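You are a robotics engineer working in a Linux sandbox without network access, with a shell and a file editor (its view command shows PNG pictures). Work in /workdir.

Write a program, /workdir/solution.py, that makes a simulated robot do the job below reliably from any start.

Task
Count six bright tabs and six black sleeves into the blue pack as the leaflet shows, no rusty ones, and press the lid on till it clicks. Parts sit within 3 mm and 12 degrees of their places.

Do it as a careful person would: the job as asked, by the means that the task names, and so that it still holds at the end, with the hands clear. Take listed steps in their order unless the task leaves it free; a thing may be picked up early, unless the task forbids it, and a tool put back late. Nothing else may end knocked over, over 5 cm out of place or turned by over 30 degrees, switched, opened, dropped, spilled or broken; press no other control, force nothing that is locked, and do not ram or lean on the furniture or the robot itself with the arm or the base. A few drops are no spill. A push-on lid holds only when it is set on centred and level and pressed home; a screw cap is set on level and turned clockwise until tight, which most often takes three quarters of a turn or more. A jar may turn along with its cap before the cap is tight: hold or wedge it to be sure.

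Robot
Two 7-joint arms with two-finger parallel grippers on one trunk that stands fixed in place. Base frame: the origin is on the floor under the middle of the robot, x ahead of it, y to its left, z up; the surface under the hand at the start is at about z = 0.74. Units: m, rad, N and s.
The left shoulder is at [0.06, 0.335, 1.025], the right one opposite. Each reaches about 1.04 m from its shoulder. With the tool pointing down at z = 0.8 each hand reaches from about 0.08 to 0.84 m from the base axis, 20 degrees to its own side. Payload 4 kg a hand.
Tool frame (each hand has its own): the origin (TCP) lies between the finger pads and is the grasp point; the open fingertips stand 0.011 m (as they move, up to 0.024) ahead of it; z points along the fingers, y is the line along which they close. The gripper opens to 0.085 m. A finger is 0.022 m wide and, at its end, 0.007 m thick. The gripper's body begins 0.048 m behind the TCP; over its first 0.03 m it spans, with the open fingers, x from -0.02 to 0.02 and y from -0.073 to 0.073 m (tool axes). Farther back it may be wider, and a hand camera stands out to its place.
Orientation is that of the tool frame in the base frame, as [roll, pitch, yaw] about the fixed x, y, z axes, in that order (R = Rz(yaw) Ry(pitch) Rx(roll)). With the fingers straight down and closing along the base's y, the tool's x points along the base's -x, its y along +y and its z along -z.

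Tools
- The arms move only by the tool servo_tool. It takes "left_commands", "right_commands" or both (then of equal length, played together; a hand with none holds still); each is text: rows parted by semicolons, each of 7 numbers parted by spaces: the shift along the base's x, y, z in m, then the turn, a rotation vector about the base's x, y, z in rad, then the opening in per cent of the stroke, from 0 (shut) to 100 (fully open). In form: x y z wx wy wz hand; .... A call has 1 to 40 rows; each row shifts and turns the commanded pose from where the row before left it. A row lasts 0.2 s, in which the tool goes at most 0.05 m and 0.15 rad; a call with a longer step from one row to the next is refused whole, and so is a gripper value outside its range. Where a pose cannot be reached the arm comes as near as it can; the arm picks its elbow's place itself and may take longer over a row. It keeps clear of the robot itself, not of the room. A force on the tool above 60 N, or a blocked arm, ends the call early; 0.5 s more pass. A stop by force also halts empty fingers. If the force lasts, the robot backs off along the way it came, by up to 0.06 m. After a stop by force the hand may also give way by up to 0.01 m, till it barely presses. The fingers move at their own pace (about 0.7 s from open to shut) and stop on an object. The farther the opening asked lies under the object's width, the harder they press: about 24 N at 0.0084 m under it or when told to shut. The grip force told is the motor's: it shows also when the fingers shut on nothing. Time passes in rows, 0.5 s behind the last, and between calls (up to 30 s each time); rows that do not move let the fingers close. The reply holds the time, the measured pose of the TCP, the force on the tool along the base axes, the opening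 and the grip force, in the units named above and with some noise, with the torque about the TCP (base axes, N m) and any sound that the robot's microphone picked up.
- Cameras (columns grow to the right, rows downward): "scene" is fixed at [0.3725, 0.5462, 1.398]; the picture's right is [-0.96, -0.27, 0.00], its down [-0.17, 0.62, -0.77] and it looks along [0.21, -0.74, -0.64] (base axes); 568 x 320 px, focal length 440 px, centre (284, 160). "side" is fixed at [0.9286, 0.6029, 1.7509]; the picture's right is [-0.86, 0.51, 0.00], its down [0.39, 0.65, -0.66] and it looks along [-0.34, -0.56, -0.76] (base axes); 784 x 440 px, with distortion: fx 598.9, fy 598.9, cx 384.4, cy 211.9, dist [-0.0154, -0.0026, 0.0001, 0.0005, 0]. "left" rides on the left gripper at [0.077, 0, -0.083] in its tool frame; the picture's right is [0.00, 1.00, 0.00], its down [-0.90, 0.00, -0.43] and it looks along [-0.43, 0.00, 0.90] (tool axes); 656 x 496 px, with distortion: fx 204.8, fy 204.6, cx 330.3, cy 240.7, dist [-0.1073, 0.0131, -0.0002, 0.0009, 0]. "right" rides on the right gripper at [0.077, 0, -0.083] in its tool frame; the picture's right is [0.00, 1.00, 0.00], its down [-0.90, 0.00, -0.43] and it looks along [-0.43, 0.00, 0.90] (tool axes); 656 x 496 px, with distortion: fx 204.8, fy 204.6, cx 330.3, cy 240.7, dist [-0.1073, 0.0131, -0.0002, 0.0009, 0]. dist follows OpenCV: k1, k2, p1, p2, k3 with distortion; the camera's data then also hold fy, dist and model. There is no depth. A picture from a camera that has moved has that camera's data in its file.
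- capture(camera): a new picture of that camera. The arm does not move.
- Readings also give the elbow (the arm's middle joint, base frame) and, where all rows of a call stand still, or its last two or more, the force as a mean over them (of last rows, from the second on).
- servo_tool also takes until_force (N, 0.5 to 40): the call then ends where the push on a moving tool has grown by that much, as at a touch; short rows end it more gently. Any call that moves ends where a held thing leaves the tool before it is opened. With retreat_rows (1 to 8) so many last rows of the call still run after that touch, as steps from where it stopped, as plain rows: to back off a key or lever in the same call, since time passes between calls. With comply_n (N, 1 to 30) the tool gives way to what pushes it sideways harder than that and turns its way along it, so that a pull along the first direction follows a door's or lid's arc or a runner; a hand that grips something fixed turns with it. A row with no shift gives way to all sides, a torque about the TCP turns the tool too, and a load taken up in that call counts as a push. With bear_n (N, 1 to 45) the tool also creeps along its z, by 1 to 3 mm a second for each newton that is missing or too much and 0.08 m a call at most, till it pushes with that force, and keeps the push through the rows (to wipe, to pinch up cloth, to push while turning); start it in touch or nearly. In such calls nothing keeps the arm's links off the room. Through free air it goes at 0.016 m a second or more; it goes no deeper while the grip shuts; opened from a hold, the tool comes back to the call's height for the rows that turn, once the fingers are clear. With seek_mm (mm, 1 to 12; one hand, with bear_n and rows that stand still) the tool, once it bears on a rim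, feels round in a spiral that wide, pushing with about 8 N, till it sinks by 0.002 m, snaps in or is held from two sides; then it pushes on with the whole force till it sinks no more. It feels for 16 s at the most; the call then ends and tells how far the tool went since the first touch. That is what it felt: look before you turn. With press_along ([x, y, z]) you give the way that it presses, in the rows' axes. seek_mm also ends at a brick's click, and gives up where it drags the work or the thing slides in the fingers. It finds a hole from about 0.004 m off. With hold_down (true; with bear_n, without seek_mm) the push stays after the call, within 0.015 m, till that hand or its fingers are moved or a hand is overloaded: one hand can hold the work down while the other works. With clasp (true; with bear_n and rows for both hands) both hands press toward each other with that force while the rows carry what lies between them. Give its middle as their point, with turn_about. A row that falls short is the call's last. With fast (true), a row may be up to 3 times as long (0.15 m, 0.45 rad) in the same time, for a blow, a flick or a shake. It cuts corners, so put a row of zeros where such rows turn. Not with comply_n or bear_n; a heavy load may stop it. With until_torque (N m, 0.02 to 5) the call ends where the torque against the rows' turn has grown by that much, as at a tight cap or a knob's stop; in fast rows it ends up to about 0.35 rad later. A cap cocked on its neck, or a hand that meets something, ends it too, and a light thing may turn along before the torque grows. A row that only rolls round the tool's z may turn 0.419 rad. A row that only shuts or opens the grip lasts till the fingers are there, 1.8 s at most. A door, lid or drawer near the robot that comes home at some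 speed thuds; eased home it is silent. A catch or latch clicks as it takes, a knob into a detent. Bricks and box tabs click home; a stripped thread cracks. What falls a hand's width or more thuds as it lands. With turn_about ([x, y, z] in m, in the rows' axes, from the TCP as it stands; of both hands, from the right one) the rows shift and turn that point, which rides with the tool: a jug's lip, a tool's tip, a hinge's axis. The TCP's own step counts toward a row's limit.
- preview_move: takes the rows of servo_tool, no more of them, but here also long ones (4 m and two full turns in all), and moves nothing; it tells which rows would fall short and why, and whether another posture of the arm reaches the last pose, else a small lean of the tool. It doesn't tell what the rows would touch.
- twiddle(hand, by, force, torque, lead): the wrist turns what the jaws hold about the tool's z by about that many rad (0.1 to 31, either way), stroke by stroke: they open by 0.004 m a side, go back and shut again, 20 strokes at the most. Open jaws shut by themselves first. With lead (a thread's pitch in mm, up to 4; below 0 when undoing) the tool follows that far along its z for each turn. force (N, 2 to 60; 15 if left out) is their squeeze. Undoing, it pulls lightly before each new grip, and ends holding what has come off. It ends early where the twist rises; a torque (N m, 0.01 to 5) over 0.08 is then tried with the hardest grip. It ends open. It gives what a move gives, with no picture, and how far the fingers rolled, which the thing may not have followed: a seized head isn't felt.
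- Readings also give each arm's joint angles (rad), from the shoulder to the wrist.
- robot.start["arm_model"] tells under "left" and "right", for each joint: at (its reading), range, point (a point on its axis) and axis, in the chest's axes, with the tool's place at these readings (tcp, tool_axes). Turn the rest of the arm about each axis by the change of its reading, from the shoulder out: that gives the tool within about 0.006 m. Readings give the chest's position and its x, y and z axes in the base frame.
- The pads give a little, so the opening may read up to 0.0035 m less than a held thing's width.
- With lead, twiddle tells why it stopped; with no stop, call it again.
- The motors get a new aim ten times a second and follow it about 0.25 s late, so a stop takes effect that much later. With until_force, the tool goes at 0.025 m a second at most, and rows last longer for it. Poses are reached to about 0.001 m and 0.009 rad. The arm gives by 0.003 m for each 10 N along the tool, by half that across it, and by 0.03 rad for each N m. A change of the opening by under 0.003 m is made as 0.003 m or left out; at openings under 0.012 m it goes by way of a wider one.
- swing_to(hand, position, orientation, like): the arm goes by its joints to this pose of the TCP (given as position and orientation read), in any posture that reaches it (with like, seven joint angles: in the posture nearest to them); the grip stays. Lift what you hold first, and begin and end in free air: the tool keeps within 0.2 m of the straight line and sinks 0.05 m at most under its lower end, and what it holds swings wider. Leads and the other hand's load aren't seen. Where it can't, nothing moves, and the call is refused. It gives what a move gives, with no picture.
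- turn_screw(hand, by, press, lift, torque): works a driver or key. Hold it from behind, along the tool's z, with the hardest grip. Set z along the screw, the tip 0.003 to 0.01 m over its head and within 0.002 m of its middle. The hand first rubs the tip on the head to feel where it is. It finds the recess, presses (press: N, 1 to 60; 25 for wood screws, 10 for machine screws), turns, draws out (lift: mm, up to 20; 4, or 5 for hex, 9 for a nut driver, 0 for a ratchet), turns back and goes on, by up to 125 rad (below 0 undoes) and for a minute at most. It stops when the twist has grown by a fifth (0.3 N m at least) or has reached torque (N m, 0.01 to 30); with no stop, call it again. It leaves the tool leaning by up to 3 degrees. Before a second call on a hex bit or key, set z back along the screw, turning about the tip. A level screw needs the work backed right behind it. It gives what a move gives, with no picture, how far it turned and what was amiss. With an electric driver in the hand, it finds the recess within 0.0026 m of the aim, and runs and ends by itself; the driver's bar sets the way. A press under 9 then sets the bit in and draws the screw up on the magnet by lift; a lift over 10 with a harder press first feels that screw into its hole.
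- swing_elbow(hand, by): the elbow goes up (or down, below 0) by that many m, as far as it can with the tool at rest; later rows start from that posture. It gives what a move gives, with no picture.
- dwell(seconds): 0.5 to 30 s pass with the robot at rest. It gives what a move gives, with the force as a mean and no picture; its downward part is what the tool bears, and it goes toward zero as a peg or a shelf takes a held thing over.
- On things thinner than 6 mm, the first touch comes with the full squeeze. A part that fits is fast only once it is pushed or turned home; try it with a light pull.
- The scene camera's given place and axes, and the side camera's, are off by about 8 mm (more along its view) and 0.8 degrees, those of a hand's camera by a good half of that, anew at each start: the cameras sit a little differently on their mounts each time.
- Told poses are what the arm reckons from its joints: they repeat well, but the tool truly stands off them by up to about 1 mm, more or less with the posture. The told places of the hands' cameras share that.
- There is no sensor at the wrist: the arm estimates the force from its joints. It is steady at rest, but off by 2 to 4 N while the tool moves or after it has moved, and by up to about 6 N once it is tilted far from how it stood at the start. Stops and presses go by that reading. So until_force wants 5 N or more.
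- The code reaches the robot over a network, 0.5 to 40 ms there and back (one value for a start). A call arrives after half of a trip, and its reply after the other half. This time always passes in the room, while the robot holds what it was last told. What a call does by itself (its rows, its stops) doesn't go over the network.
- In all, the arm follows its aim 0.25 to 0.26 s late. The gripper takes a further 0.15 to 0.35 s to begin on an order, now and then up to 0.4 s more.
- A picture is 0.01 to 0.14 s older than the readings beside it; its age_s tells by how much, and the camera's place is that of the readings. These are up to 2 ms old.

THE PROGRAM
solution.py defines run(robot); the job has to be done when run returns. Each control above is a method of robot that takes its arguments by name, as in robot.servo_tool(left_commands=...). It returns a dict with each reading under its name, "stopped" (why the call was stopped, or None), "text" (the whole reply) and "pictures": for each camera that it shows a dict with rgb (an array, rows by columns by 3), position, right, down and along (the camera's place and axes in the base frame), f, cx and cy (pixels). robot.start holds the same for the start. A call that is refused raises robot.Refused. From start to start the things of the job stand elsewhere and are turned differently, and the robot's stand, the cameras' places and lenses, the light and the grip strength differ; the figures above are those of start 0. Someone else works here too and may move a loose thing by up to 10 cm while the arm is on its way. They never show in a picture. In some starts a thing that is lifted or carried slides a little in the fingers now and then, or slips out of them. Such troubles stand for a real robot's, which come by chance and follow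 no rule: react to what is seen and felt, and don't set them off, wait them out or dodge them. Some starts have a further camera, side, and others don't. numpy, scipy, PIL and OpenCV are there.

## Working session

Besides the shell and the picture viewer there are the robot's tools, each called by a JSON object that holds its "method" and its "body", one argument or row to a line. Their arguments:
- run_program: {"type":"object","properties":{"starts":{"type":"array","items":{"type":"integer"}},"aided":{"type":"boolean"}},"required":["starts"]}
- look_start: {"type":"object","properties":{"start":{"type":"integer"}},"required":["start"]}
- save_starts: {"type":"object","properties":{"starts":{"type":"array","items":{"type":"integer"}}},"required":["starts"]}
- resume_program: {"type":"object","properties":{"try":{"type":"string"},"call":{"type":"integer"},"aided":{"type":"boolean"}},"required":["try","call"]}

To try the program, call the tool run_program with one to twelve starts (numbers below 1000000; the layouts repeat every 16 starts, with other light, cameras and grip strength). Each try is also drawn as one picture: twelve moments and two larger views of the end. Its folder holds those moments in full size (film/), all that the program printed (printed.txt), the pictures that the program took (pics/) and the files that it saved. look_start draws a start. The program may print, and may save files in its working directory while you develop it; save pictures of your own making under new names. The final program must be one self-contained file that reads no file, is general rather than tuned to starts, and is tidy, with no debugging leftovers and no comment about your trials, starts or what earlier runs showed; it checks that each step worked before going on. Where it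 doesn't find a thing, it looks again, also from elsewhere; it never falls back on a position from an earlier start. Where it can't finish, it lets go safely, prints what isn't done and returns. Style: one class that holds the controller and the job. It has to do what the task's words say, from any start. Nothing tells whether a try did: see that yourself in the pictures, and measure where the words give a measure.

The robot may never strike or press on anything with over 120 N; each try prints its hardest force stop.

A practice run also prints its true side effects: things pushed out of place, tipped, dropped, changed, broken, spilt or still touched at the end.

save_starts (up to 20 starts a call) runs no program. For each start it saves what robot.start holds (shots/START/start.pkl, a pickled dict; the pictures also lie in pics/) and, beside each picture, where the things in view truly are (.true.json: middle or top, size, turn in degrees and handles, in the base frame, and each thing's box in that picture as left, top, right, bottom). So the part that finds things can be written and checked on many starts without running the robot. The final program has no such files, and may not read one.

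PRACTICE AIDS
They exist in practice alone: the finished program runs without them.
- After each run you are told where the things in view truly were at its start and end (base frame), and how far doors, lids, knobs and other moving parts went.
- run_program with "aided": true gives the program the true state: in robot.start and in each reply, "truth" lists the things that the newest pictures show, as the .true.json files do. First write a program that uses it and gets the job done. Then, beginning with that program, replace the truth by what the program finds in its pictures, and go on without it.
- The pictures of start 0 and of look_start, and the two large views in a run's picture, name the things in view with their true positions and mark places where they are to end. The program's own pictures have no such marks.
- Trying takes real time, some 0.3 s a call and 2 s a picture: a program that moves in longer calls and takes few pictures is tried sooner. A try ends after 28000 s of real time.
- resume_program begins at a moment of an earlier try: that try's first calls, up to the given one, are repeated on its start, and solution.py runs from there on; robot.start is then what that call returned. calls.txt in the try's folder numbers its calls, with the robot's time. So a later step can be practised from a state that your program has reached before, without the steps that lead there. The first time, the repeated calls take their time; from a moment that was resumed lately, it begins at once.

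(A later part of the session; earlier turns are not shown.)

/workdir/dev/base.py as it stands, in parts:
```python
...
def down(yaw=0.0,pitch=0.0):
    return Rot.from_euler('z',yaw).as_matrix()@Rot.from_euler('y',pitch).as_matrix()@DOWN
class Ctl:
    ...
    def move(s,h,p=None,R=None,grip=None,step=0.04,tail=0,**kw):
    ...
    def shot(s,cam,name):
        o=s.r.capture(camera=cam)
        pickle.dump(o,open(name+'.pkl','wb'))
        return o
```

```bash
cd /workdir; ls -R runs/002_start0 | head -70; cat runs/002_start0/calls.txt; head -c 300 runs/002_start0/printed.txt; python3 -c "
import pickle
o=pickle.load(open('runs/002_start0/leaf1.pkl','rb')); print(o.keys()); print({k:v for k,v in o['pictures']['right'].items() if k!='rgb'}); print(o['truth'])"
```

```text
runs/002_start0:
calls.txt
film
film.png
leaf1.pkl
leaf2.pkl
pack1.pkl
pack2.pkl
pics
printed.txt
rack1.pkl
rack2.pkl
shut.pkl
solution.py
turn.pkl

runs/002_start0/film:
00_0s.png
01_0s.png
02_6s.png
03_6s.png
04_6s.png
05_12s.png
06_12s.png
07_18s.png
08_18s.png
09_18s.png
10_21s.png
11_21s.png

runs/002_start0/pics:
000_left.json
000_left.png
000_right.json
000_right.png
000_scene.json
000_scene.png
000_side.json
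000_side.png
002_right.json
002_right.png
004_right.json
004_right.png
008_right.json
008_right.png
010_right.json
010_right.png
012_right.json
012_right.png
015_right.json
015_right.png
017_right.json
017_right.png
020_right.json
020_right.png
1 2.0 s servo_tool
2 2.0 s capture
3 3.3 s servo_tool
4 3.3 s capture
5 4.8 s servo_tool
6 5.9 s servo_tool
7 5.9 s capture
8 6.8 s servo_tool
9 6.8 s capture
10 9.1 s servo_tool
11 9.1 s capture
12 12.2 s servo_tool
13 12.2 s capture
14 15.3 s servo_tool
15 15.3 s capture
16 18.1 s servo_tool
17 18.1 s capture
18 21.1 s servo_tool
/workdir/runs/002_start0
[{'name': 'bright steel tab', 'centre': [0.616, 0.158, 0.764], 'size': [0.01, 0.001, 0.026], 'yaw': -93.0, 'tilt': 0, 'foot_top_z': [0.751, 0.777]}, {'name': 'black plastic sleeve', 'centre': [0.746, 0.126, 0.759], 'size': [0.01, 0.008, 0.021], 'yaw': 126.0, 'tilt': 0, 'footdict_keys(['stopped', 'text', 'taken', 'truth', 'pictures'])
{'position': array([ 0.5151, -0.0792,  1.0151]), 'right': array([ 0.0018,  1.    , -0.0056]), 'down': array([0.5899, 0.0035, 0.8074]), 'along': array([ 0.8074, -0.0047, -0.5899]), 'f': 204.8, 'cx': 330.3, 'cy': 240.7, 'fy': 204.6, 'dist': array([-0.1073,  0.0131, -0.0002,  0.0009,  0.    ]), 'model': 'radial', 'age_s': 0.024}
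[{'name': 'bright steel tab', 'centre': [0.616, 0.158, 0.764], 'size': [0.01, 0.001, 0.026], 'yaw': -93.0, 'tilt': 0, 'foot_top_z': [0.751, 0.777]}, {'name': 'black plastic sleeve', 'centre': [0.746, 0.126, 0.759], 'size': [0.01, 0.008, 0.021], 'yaw': 126.0, 'tilt': 0, 'foot_top_z': [0.749, 0.77]}, {'name': 'bright steel tab', 'centre': [0.61, 0.051, 0.764], 'size': [0.01, 0.001, 0.026], 'yaw': -93.0, 'tilt': 0, 'foot_top_z': [0.751, 0.777]}, {'name': 'black plastic sleeve', 'centre': [0.511, -0.006, 0.75], 'size': [0.01, 0.008, 0.021], 'yaw': -22.0, 'tilt': 0, 'foot_top_z': [0.74, 0.761]}, {'name': 'bright steel tab', 'centre': [0.663, 0.102, 0.764], 'size': [0.01, 0.001, 0.026], 'yaw': -93.0, 'tilt': 0, 'foot_top_z': [0.751, 0.777]}, {'name': 'black plastic sleeve', 'centre': [0.579, 0.15, 0.759], 'size': [0.01, 0.008, 0.021], 'yaw': -87.0, 'tilt': 0, 'foot_top_z': [0.749, 0.77]}, {'name': 'black plastic sleeve', 'centre': [0.761, -0.034, 0.75], 'size': [0.01, 0.008, 0.021], 'yaw': -63.0, 'tilt': 0, 'foot_top_z': [0.74, 0.761]}, {'name': 'bright steel tab', 'centre': [0.592, -0.247, 0.764], 'size': [0.01, 0.001, 0.026], 'yaw': -93.0, 'tilt': 0, 'foot_top_z': [0.751, 0.777]}, {'name': 'bright steel tab', 'centre': [0.59, -0.283, 0.764], 'size': [0.01, 0.001, 0.026], 'yaw': -93.0, 'tilt': 0, 'foot_top_z': [0.751, 0.777]}, {'name': 'black plastic sleeve', 'centre': [0.56, -0.292, 0.759], 'size': [0.01, 0.008, 0.021], 'yaw': -106.0, 'tilt': 0, 'foot_top_z': [0.749, 0.77]}, {'name': 'black plastic sleeve', 'centre': [0.524, -0.158, 0.759], 'size': [0.01, 0.008, 0.021], 'yaw': -37.0, 'tilt': 0, 'foot_top_z': [0.749, 0.77]}, {'name': 'bright steel tab', 'centre': [0.639, -0.304, 0.764], 'size': [0.01, 0.001, 0.026], 'yaw': -93.0, 'tilt': 0, 'foot_top_z': [0.751, 0.777]}, {'name':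 'clear pack lid', 'centre': [0.715, -0.154, 0.765], 'size': [0.155, 0.057, 0.032], 'yaw': -112.0, 'tilt': 0, 'foot_top_z': [0.749, 0.781]}, {'name': 'blue pack', 'centre': [0.607, -0.08, 0.755], 'size': [0.155, 0.057, 0.013], 'yaw': -93.0, 'tilt': 0, 'foot_top_z': [0.749, 0.762]}, {'name': 'counting work board', 'centre': [0.637, -0.082, 0.75], 'size': [0.54, 0.22, 0.02], 'yaw': -93.0, 'tilt': 0, 'foot_top_z': [0.74, 0.76]}, {'name': 'rusty reject tab', 'centre': [0.643, -0.232, 0.764], 'size': [0.01, 0.001, 0.026], 'yaw': -93.0, 'tilt': 0, 'foot_top_z': [0.751, 0.777]}]
```

View /workdir/runs/002_start0/film.png

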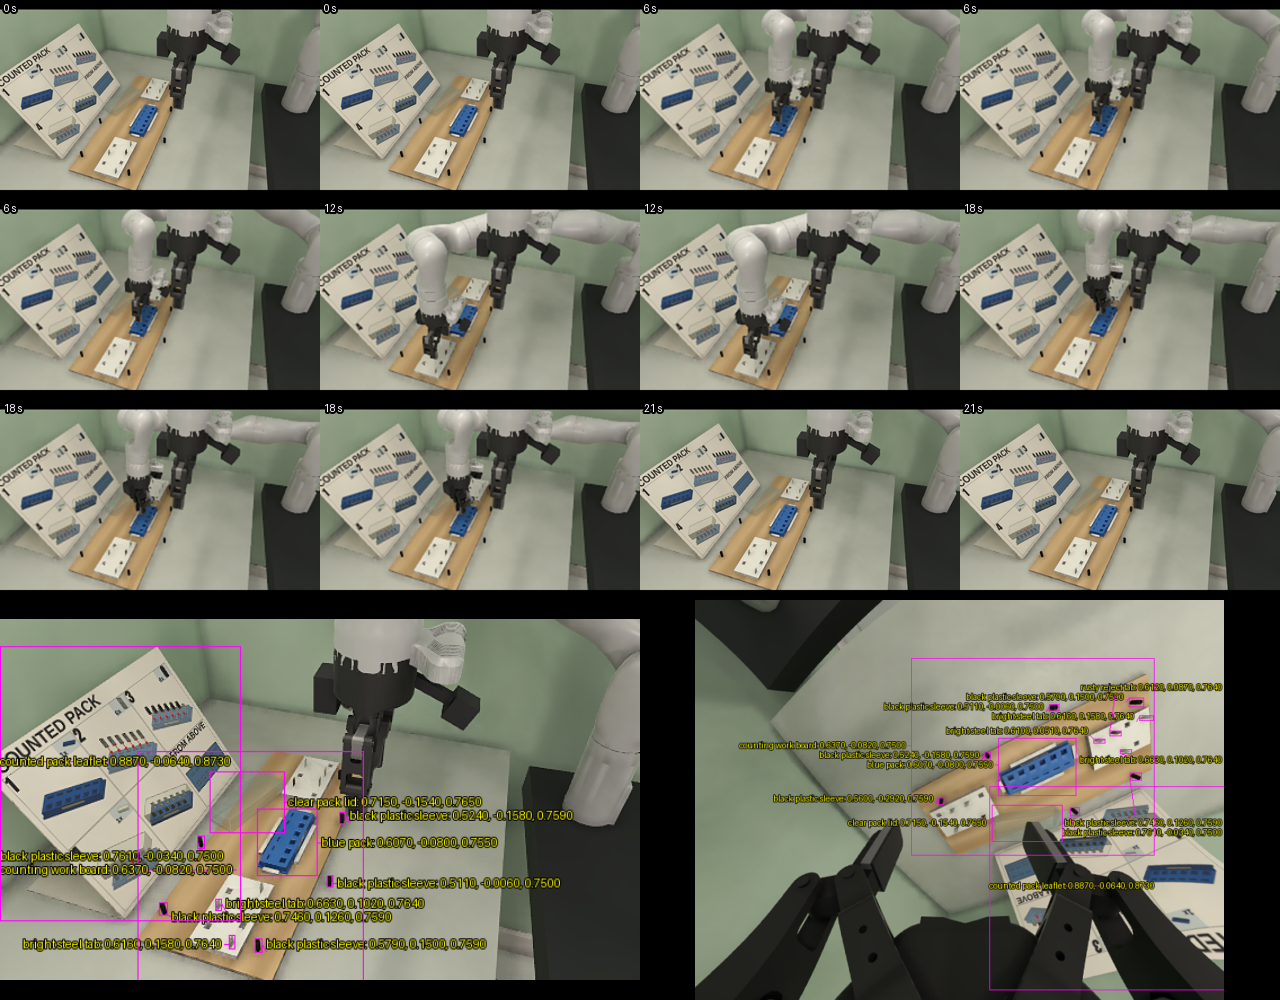

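```bash
cd /workdir; cat > dev/show.py <<'E'
import sys,pickle,cv2,numpy as np
def load(f):
    if f.endswith('.pkl'):
        o=pickle.load(open(f,'rb')); return list(o['pictures'].values())[0]['rgb'][:,:,::-1]
    return cv2.imread(f)
if __name__=='__main__':
    out=sys.argv[1]; sc=float(sys.argv[2]); crop=eval(sys.argv[3]); cols=int(sys.argv[4])
    ims=[]
    for f in sys.argv[5:]:
        im=load(f)
        if crop: im=im[crop[1]:crop[3],crop[0]:crop[2]]
        im=cv2.resize(im,None,fx=sc,fy=sc,interpolation=cv2.INTER_CUBIC)
        cv2.putText(im,f[-24:],(3,12),0,0.4,(0,255,255),1)
        ims.append(im)
    while len(ims)%cols: ims.append(ims[0]*0)
    cv2.imwrite(out,np.vstack([np.hstack(ims[i:i+cols]) for i in range(0,len(ims),cols)]))
E
R=runs/002_start0; python3 dev/show.py dev/a.png 1.3 None 2 $R/leaf1.pkl $R/leaf2.pkl $R/pack1.pkl $R/pack2.pkl;  python3 dev/show.py dev/b.png 1.3 None 2 $R/rack1.pkl $R/rack2.pkl $R/shut.pkl $R/turn.pkl
```

```text
(no output)
```

View /workdir/dev/a.png

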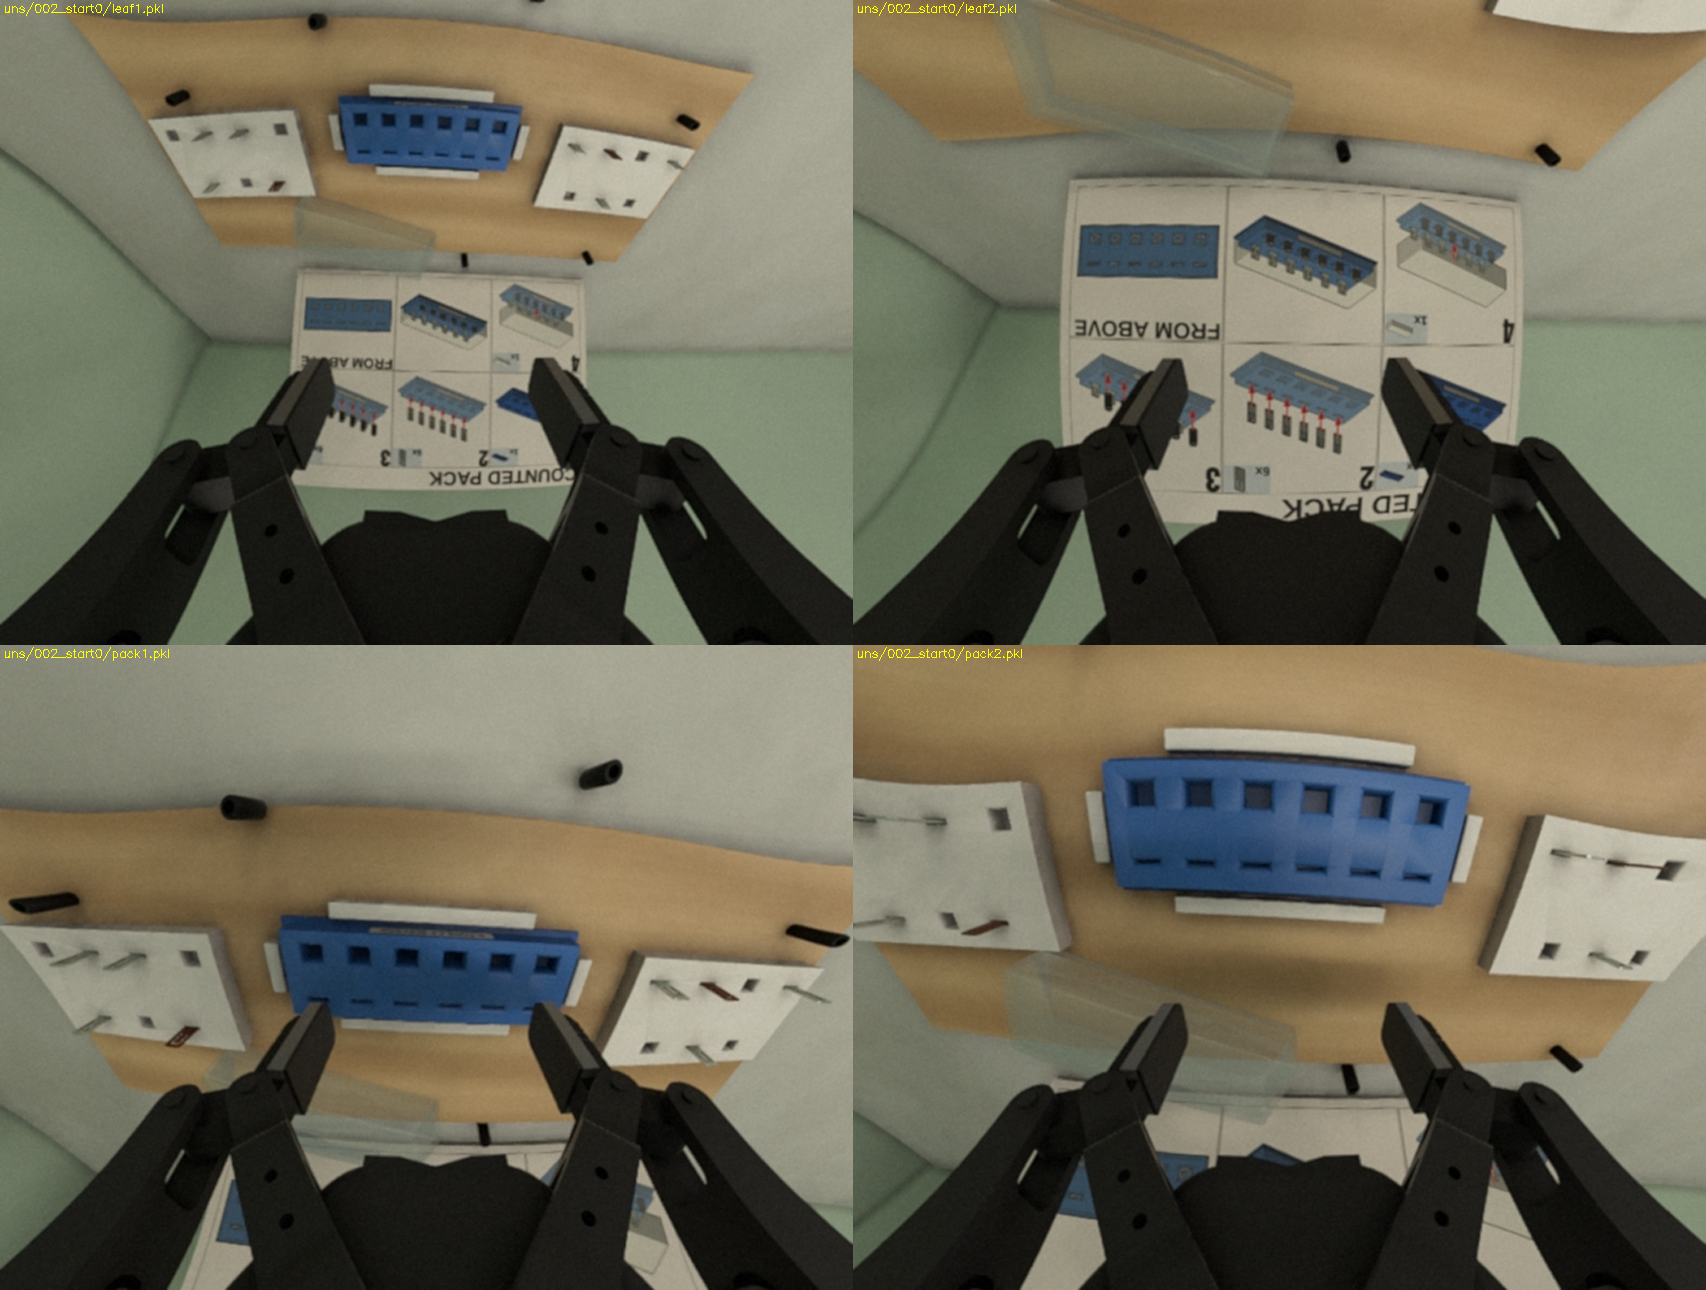

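View /workdir/dev/b.png

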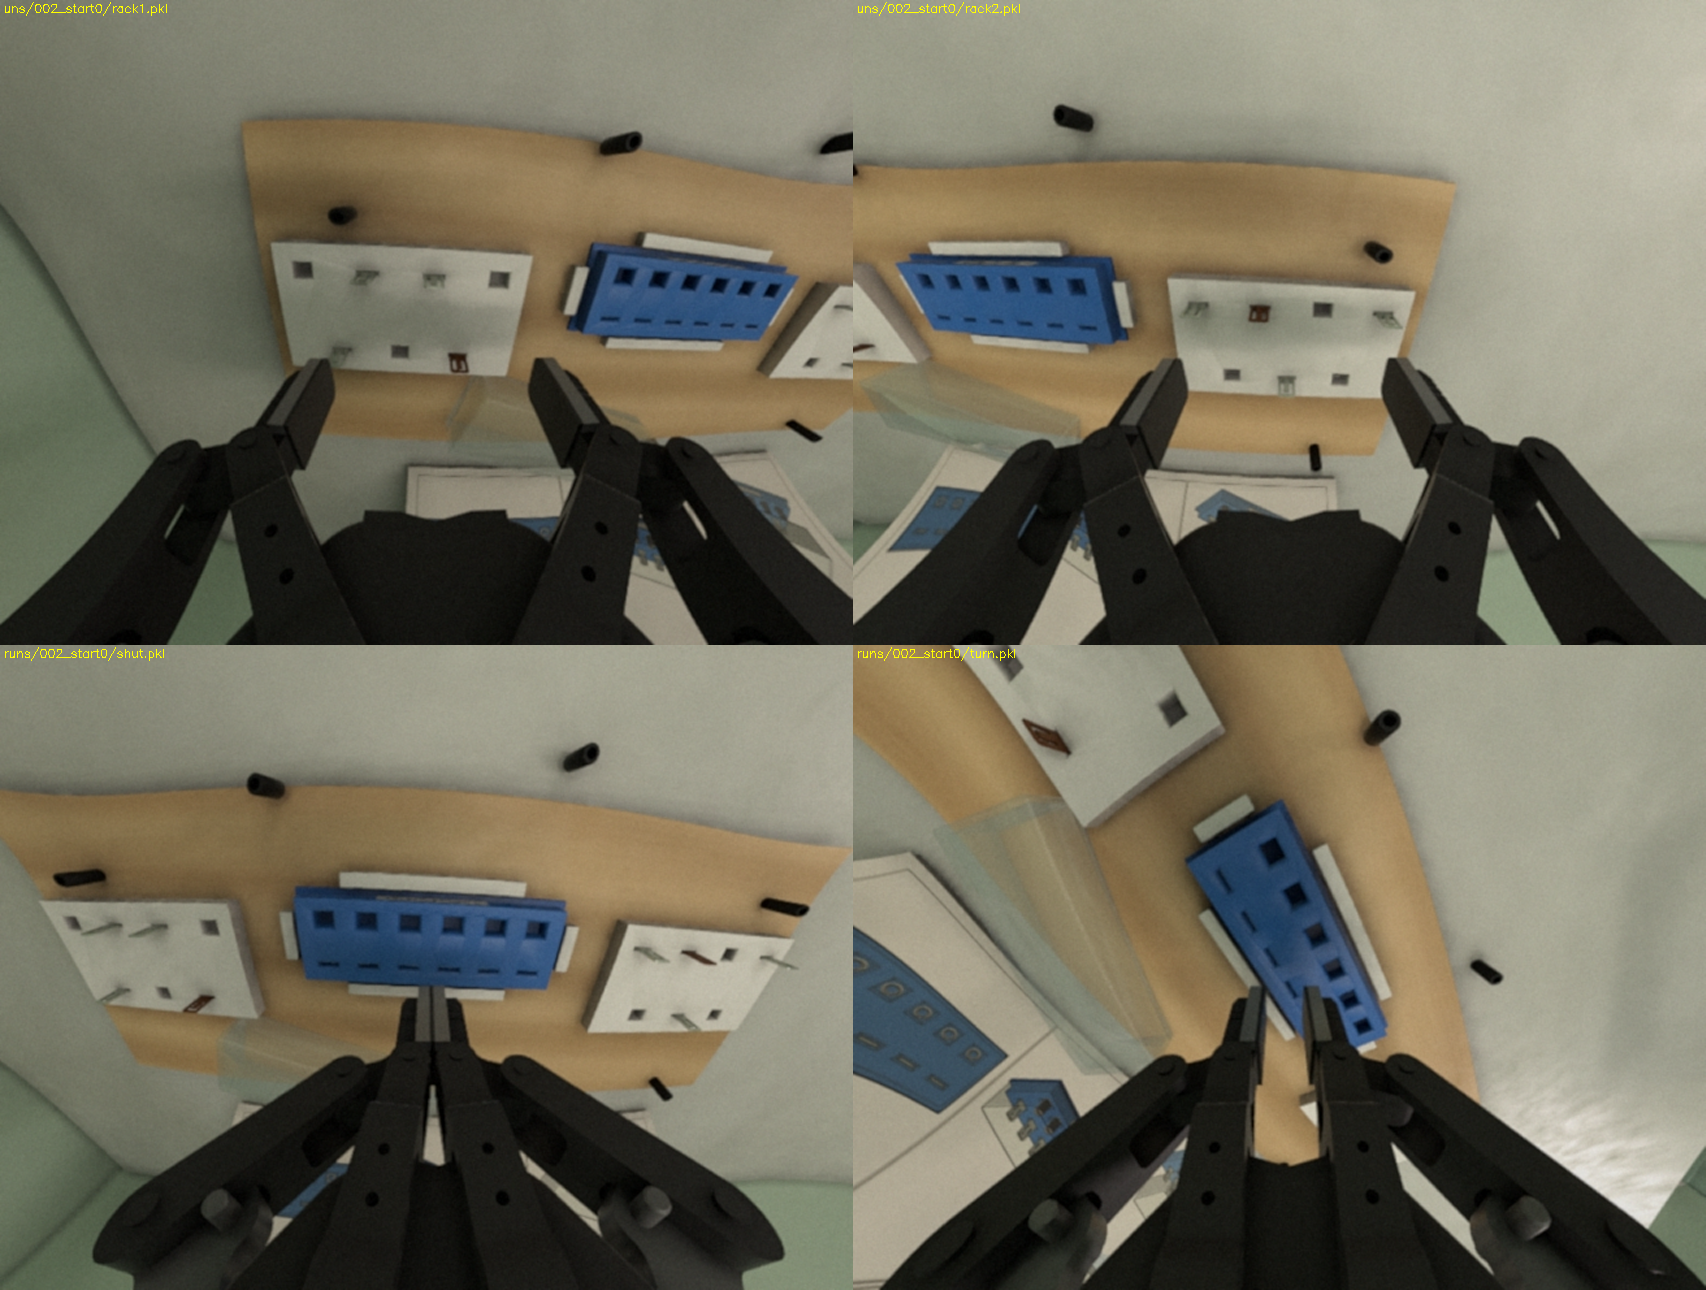

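```bash
cd /workdir; cat dev/base.py > solution.py; cat >> solution.py <<'E'
def run(robot):
    c=Ctl(robot)
    def P(o,h='right'): print(o['time_s'],o[h+'_position'],o[h+'_orientation'],o[h+'_joint angles'],o.get(h+" joints allow a turn about the tool's z of"),o['stopped'])
    # leaflet close-ups: camera looks along the leaflet's normal
    P(c.move('right',[0.66,-0.08,0.98],down(0,-0.4)))
    P(c.move('right',[0.80,-0.13,0.87],down(0,-0.45))); c.shot('right','leaf1')
    P(c.move('right',[0.80,-0.02,0.87],down(0,-0.45))); c.shot('right','leaf2')
    P(c.move('right',[0.86,-0.15,0.99],down(0,-0.45))); c.shot('right','leaf3')
    P(c.move('right',[0.86,-0.02,0.99],down(0,-0.45))); c.shot('right','leaf4')
    P(c.move('right',[0.65,-0.08,0.90],down(0,0)))
    # sleeve from straight above, camera low
    P(c.move('right',[0.511+0.077,-0.006,0.795],down(0,0))); c.shot('right','sl1')
    P(c.move('right',[0.511+0.077,-0.006,0.85],down(0,0)))
    P(c.move('right',[0.524,-0.158,0.85],down(0,0)))
    P(c.move('right',[0.524,-0.158,0.765],down(0,0))); c.shot('right','sl2')
    P(c.move('right',[0.524,-0.158,0.85],down(0,0)))
    P(c.move('right',[0.592+0.0,-0.247,0.80],down(0,0))); c.shot('right','tab1')
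    P(c.move('right',[0.60,-0.08,0.785],down(0,0))); c.shot('right','pack1')
    P(c.move('right',[0.67,-0.08,0.80],down(0,0))); c.shot('right','pack2')
    P(c.move('right',[0.70,-0.15,0.83],down(0,0))); c.shot('right','lid1')
    P(c.move('right',[0.78,-0.15,0.86],down(0,0))); c.shot('right','lid2')
    P(c.move('right',[0.62,-0.08,0.86],down(0,0)))
    for a in (-0.8,-1.57,-2.3,-3.0):
        P(c.move('right',[0.62,-0.08,0.86],down(a,0)))
    for a in (-1.57,0):
        P(c.move('right',[0.62,-0.08,0.86],down(a,0)))
    P(c.move('right',[0.45,-0.3,1.0],down(0,0)))
    P(c.move('left',[0.62,-0.08,0.86],down(0,0)),'left')
    for a in (0.8,1.57,0,-0.8,-1.57,-2.3):
        P(c.move('left',[0.62,-0.08,0.86],down(a,0)),'left')
E
```

```text
(no output)
```

{"method": "run_program", "body": {
  "starts": [0],
  "aided": true
}}

```text
start 0: the program ran to its end; ended at 58 s after 42 calls; force stops 0; side effects: none; picture: runs/003_start0/film.png
truly, at the start (base frame, m): bright steel tab middle [0.616, 0.158, 0.764], turned -93.0 degrees; black plastic sleeve middle [0.746, 0.126, 0.759], turned 126.0 degrees; black plastic sleeve middle [0.511, -0.006, 0.75], turned -22.0 degrees; bright steel tab middle [0.663, 0.102, 0.764], turned -93.0 degrees; black plastic sleeve middle [0.579, 0.15, 0.759], turned -87.0 degrees; black plastic sleeve middle [0.761, -0.034, 0.75], turned -63.0 degrees; black plastic sleeve middle [0.56, -0.292, 0.759], turned -106.0 degrees; black plastic sleeve middle [0.524, -0.158, 0.759], turned -37.0 degrees; clear pack lid middle [0.715, -0.154, 0.765], turned -112.0 degrees; rusty reject tab middle [0.612, 0.087, 0.764], turned -93.0 degrees; blue pack middle [0.607, -0.08, 0.755], turned -93.0 degrees; counting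 work board middle [0.637, -0.082, 0.75], turned -93.0 degrees
truly, at the end (base frame, m): bright steel tab middle [0.616, 0.158, 0.764], turned -93.0 degrees; black plastic sleeve middle [0.746, 0.126, 0.759], turned 126.0 degrees; bright steel tab middle [0.61, 0.051, 0.764], turned -93.0 degrees; black plastic sleeve middle [0.511, -0.006, 0.75], turned -22.0 degrees; bright steel tab middle [0.663, 0.102, 0.764], turned -93.0 degrees; black plastic sleeve middle [0.579, 0.15, 0.759], turned -87.0 degrees; black plastic sleeve middle [0.761, -0.034, 0.75], turned -63.0 degrees; bright steel tab middle [0.593, -0.247, 0.764], turned -93.0 degrees; black plastic sleeve middle [0.56, -0.292, 0.759], turned -106.0 degrees; black plastic sleeve middle [0.524, -0.158, 0.759], turned -37.0 degrees; bright steel tab middle [0.639, -0.304, 0.764], turned -93.0 degrees; clear pack lid middle [0.715, -0.154, 0.765], turned -112.0 degrees; blue pack middle [0.607, -0.08, 0.755], turned -93.0 degrees; counting work board middle [0.637, -0.082, 0.75], turned -93.0 degrees; rusty reject tab middle [0.612, 0.087, 0.764], turned -93.0 degrees; counted pack leaflet middle [0.887, -0.064, 0.873], turned -93.0 degrees
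0.754, 1.515, 0.723, 0.977, 2.625] [6.283, -0.698] None
22.8 [0.5979, -0.1785, 0.7846] [3.138, 0.009, -3.14] [-0.096, 0.991, -0.716, 1.408, 0.712, 0.998, 2.365] [6.283, -0.873] None
24.4 [0.6683, -0.1782, 0.8002] [3.138, 0.009, -3.14] [-0.051, 1.093, -0.721, 1.077, 0.686, 1.183, 2.515] [6.283, -0.698] None
26.3 [0.6975, -0.2474, 0.8296] [3.14, 0.009, -3.14] [-0.141, 1.093, -0.735, 0.963, 0.668, 1.281, 2.676] [6.283, -0.524] None
27.9 [0.7779, -0.2472, 0.8595] [3.138, 0.007, -3.14] [0.094, 1.358, -0.686, 0.08, 0.674, 1.714, 2.997] [5.934, 0.0] None
30.0 [0.618, -0.1772, 0.8597] [3.142, 0.014, 3.142] [-0.096, 0.925, -0.763, 1.264, 0.644, 1.182, 2.447] [6.283, -0.698] None
31.7 [0.6178, -0.1774, 0.8594] [-3.141, 0.009, 2.342] [-0.012, 0.876, -0.574, 1.258, 0.487, 1.14, 1.747] [5.76, -1.571] None
33.5 [0.6178, -0.1774, 0.8597] [-3.141, 0.007, 1.57] [0.073, 0.841, -0.389, 1.251, 0.328, 1.114, 1.08] [4.887, -2.269] None
35.4 [0.618, -0.1774, 0.8597] [3.14, 0.01, 0.841] [0.162, 0.819, -0.209, 1.25, 0.178, 1.098, 0.452] [4.189, -2.967] None
37.1 [0.6179, -0.1767, 0.8595] [3.142, 0.009, 0.145] [0.246, 0.808, -0.038, 1.251, 0.03, 1.093, -0.141] [3.491, -3.665] None
39.8 [0.6179, -0.177, 0.8595] [3.137, 0.001, 1.575] [0.072, 0.838, -0.387, 1.26, 0.325, 1.101, 1.086] [4.887, -2.269] None
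42.7 [0.6181, -0.1772, 0.8598] [3.14, 0.011, -3.14] [-0.091, 0.923, -0.749, 1.26, 0.63, 1.182, 2.459] [6.283, -0.698] None
45.1 [0.4518, -0.3913, 0.9968] [3.14, 0.016, -3.136] [-0.901, 0.433, -1.047, 1.71, 0.398, 1.215, 2.904] [6.283, -0.873] stopped in row 8 (right hand): the arm was blocked; the commanded pose is now the measured one
47.4 [0.6193, -0.0804, 0.8607] [3.14, -0.002, -3.141] [0.524, 1.176, -0.508, 0.522, 0.468, 1.503, 2.372] [0.698, -5.585] None
49.2 [0.6201, -0.08, 0.8607] [3.14, -0.003, -2.344] [0.543, 1.168, -0.4, 0.517, 0.363, 1.496, 1.607] [1.571, -4.887] None
50.9 [0.6192, -0.0807, 0.8598] [3.142, 0.0, -1.571] [0.567, 1.152, -0.286, 0.532, 0.264, 1.477, 0.857] [2.269, -4.014] None
53.8 [0.6197, -0.0807, 0.8595] [3.141, 0.0, 3.14] [0.527, 1.175, -0.487, 0.525, 0.449, 1.496, 2.379] [0.698, -5.585] None
56.1 [0.6202, -0.0804, 0.8599] [-3.141, -0.004, 2.339] [0.452, 1.267, -1.03, 0.504, 0.958, 1.599, 3.067] [0.0, -6.283] None
57.6 [0.6193, -0.0801, 0.8595] [-3.14, -0.002, 2.269] [0.431, 1.417, -1.738, 0.515, 1.639, 1.789, 3.063] [0.0, -6.109] None
58.4 [0.6193, -0.0795, 0.8605] [-3.14, -0.002, 2.26] [0.431, 1.415, -1.735, 0.515, 1.635, 1.789, 3.072] [0.0, -6.109] None
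```

```bash
cd /workdir; R=runs/003_start0; cut -c1-220 $R/printed.txt | head -20; python3 dev/show.py dev/a.png 1.3 None 2 $R/leaf1.pkl $R/leaf2.pkl $R/leaf3.pkl $R/leaf4.pkl
```

```text
2.3 [0.6597, -0.0796, 0.9794] [-3.138, 0.394, -3.14] [0.096, 0.742, -0.759, 1.26, 0.831, 1.082, 2.183] [6.283, -1.047] None
3.8 [0.8005, -0.13, 0.8699] [-3.14, 0.448, -3.14] [0.066, 1.061, -0.672, 0.963, 0.923, 0.941, 2.368] [6.283, -0.698] None
5.6 [0.8006, -0.0207, 0.8708] [-3.14, 0.45, 3.142] [0.293, 1.169, -0.67, 0.679, 0.939, 1.089, 2.34] [5.76, -0.698] None
8.2 [0.8604, -0.1497, 0.9897] [-3.14, 0.45, 3.142] [0.213, 1.185, -0.726, 0.18, 0.836, 1.395, 2.81] [5.76, -0.175] None
9.3 [0.858, -0.118, 0.9887] [3.136, 0.457, 3.14] [0.297, 1.232, -0.707, 0.047, 0.838, 1.436, 2.824] [5.76, -0.175] None
11.5 [0.6476, -0.1777, 0.8994] [3.138, 0.011, -3.142] [-0.073, 0.946, -0.789, 1.072, 0.634, 1.337, 2.522] [6.283, -0.698] None
12.8 [0.5854, -0.1041, 0.7942] [3.142, 0.01, -3.141] [0.049, 0.998, -0.719, 1.346, 0.7, 1.045, 2.257] [6.283, -1.047] None
13.8 [0.5858, -0.1034, 0.8497] [3.138, 0.011, -3.14] [0.037, 0.927, -0.759, 1.299, 0.649, 1.154, 2.297] [6.283, -0.873] None
15.4 [0.5212, -0.2554, 0.849] [3.138, 0.009, -3.14] [-0.34, 0.754, -0.81, 1.712, 0.653, 0.955, 2.423] [6.283, -1.047] None
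17.3 [0.5216, -0.2556, 0.7642] [3.138, 0.009, -3.14] [-0.272, 0.885, -0.689, 1.772, 0.784, 0.771, 2.32] [6.283, -1.047] None
18.4 [0.5218, -0.2561, 0.8497] [3.138, 0.009, -3.14] [-0.342, 0.756, -0.812, 1.709, 0.653, 0.958, 2.423] [6.283, -1.047] None
20.5 [0.5902, -0.3437, 0.7991] [3.14, 0.009, -3.14] [-0.442, 0.934, -0.754, 1.515, 0.723, 0.977, 2.625] [6.283, -0.698] None
22.8 [0.5979, -0.1785, 0.7846] [3.138, 0.009, -3.14] [-0.096, 0.991, -0.716, 1.408, 0.712, 0.998, 2.365] [6.283, -0.873] None
24.4 [0.6683, -0.1782, 0.8002] [3.138, 0.009, -3.14] [-0.051, 1.093, -0.721, 1.077, 0.686, 1.183, 2.515] [6.283, -0.698] None
26.3 [0.6975, -0.2474, 0.8296] [3.14, 0.009, -3.14] [-0.141, 1.093, -0.735, 0.963, 0.668, 1.281, 2.676] [6.283, -0.524] None
27.9 [0.7779, -0.2472, 0.8595] [3.138, 0.007, -3.14] [0.094, 1.358, -0.686, 0.08, 0.674, 1.714, 2.997] [5.934, 0.0] None
30.0 [0.618, -0.1772, 0.8597] [3.142, 0.014, 3.142] [-0.096, 0.925, -0.763, 1.264, 0.644, 1.182, 2.447] [6.283, -0.698] None
31.7 [0.6178, -0.1774, 0.8594] [-3.141, 0.009, 2.342] [-0.012, 0.876, -0.574, 1.258, 0.487, 1.14, 1.747] [5.76, -1.571] None
33.5 [0.6178, -0.1774, 0.8597] [-3.141, 0.007, 1.57] [0.073, 0.841, -0.389, 1.251, 0.328, 1.114, 1.08] [4.887, -2.269] None
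35.4 [0.618, -0.1774, 0.8597] [3.14, 0.01, 0.841] [0.162, 0.819, -0.209, 1.25, 0.178, 1.098, 0.452] [4.189, -2.967] None
```

View /workdir/dev/a.png

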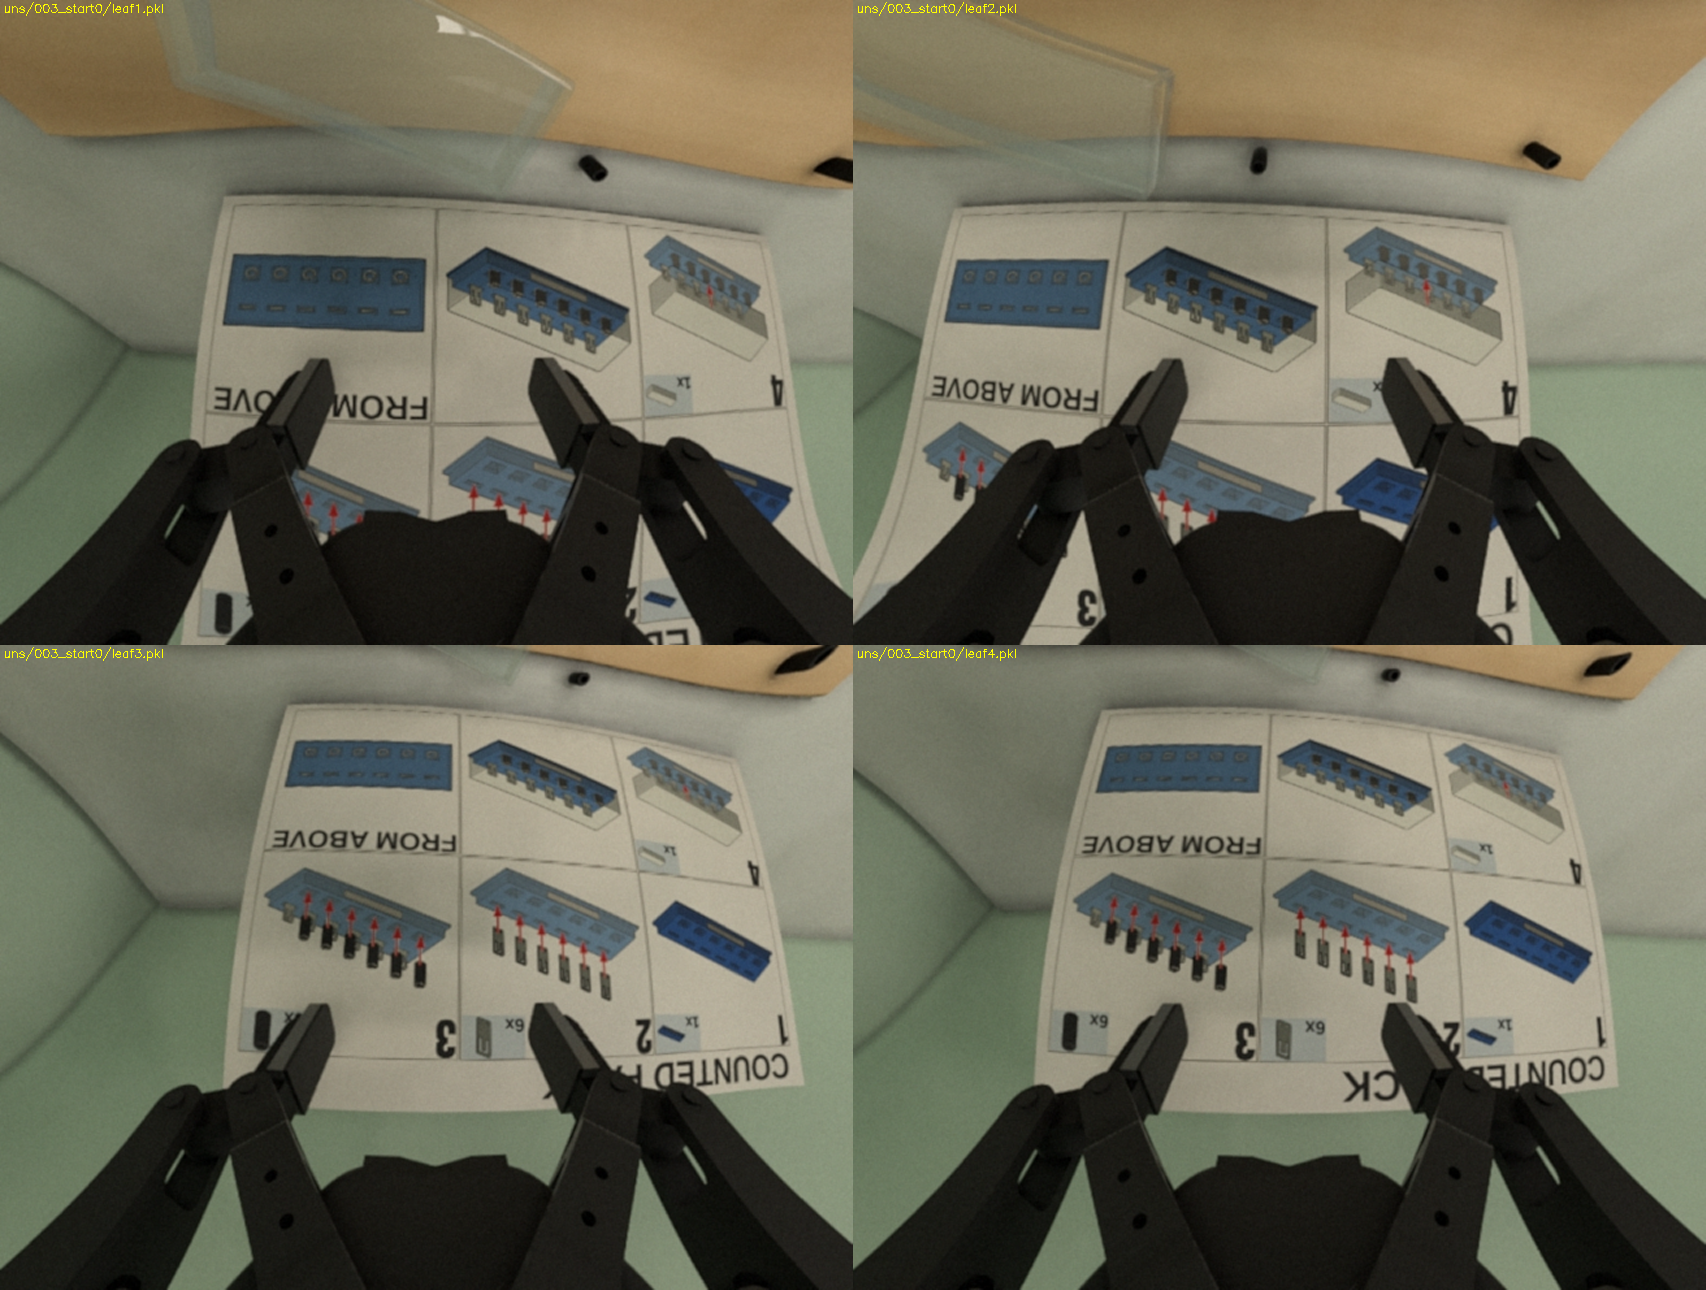

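```bash
cd /workdir; R=runs/003_start0; python3 - <<'E'
import sys; sys.path.insert(0,'dev')
from show import *
R='runs/003_start0/'
a=load(R+'leaf1.pkl')[180:290,160:500]; b=load(R+'leaf2.pkl')[180:290,60:400]
c=load(R+'leaf3.pkl')[160:330,180:520]
def z(a): 
    a=cv2.resize(a,None,fx=4.5,fy=4.5,interpolation=cv2.INTER_CUBIC); return np.clip(a*1.4,0,255).astype('uint8')[::-1,::-1]
cv2.imwrite('dev/a.png',np.vstack([z(a),z(c)]))
E
python3 dev/show.py dev/b.png 1.3 "(0,0,656,340)" 2 $R/sl1.pkl $R/sl2.pkl $R/tab1.pkl $R/pack1.pkl $R/lid1.pkl $R/lid2.pkl
```

```text
(no output)
```

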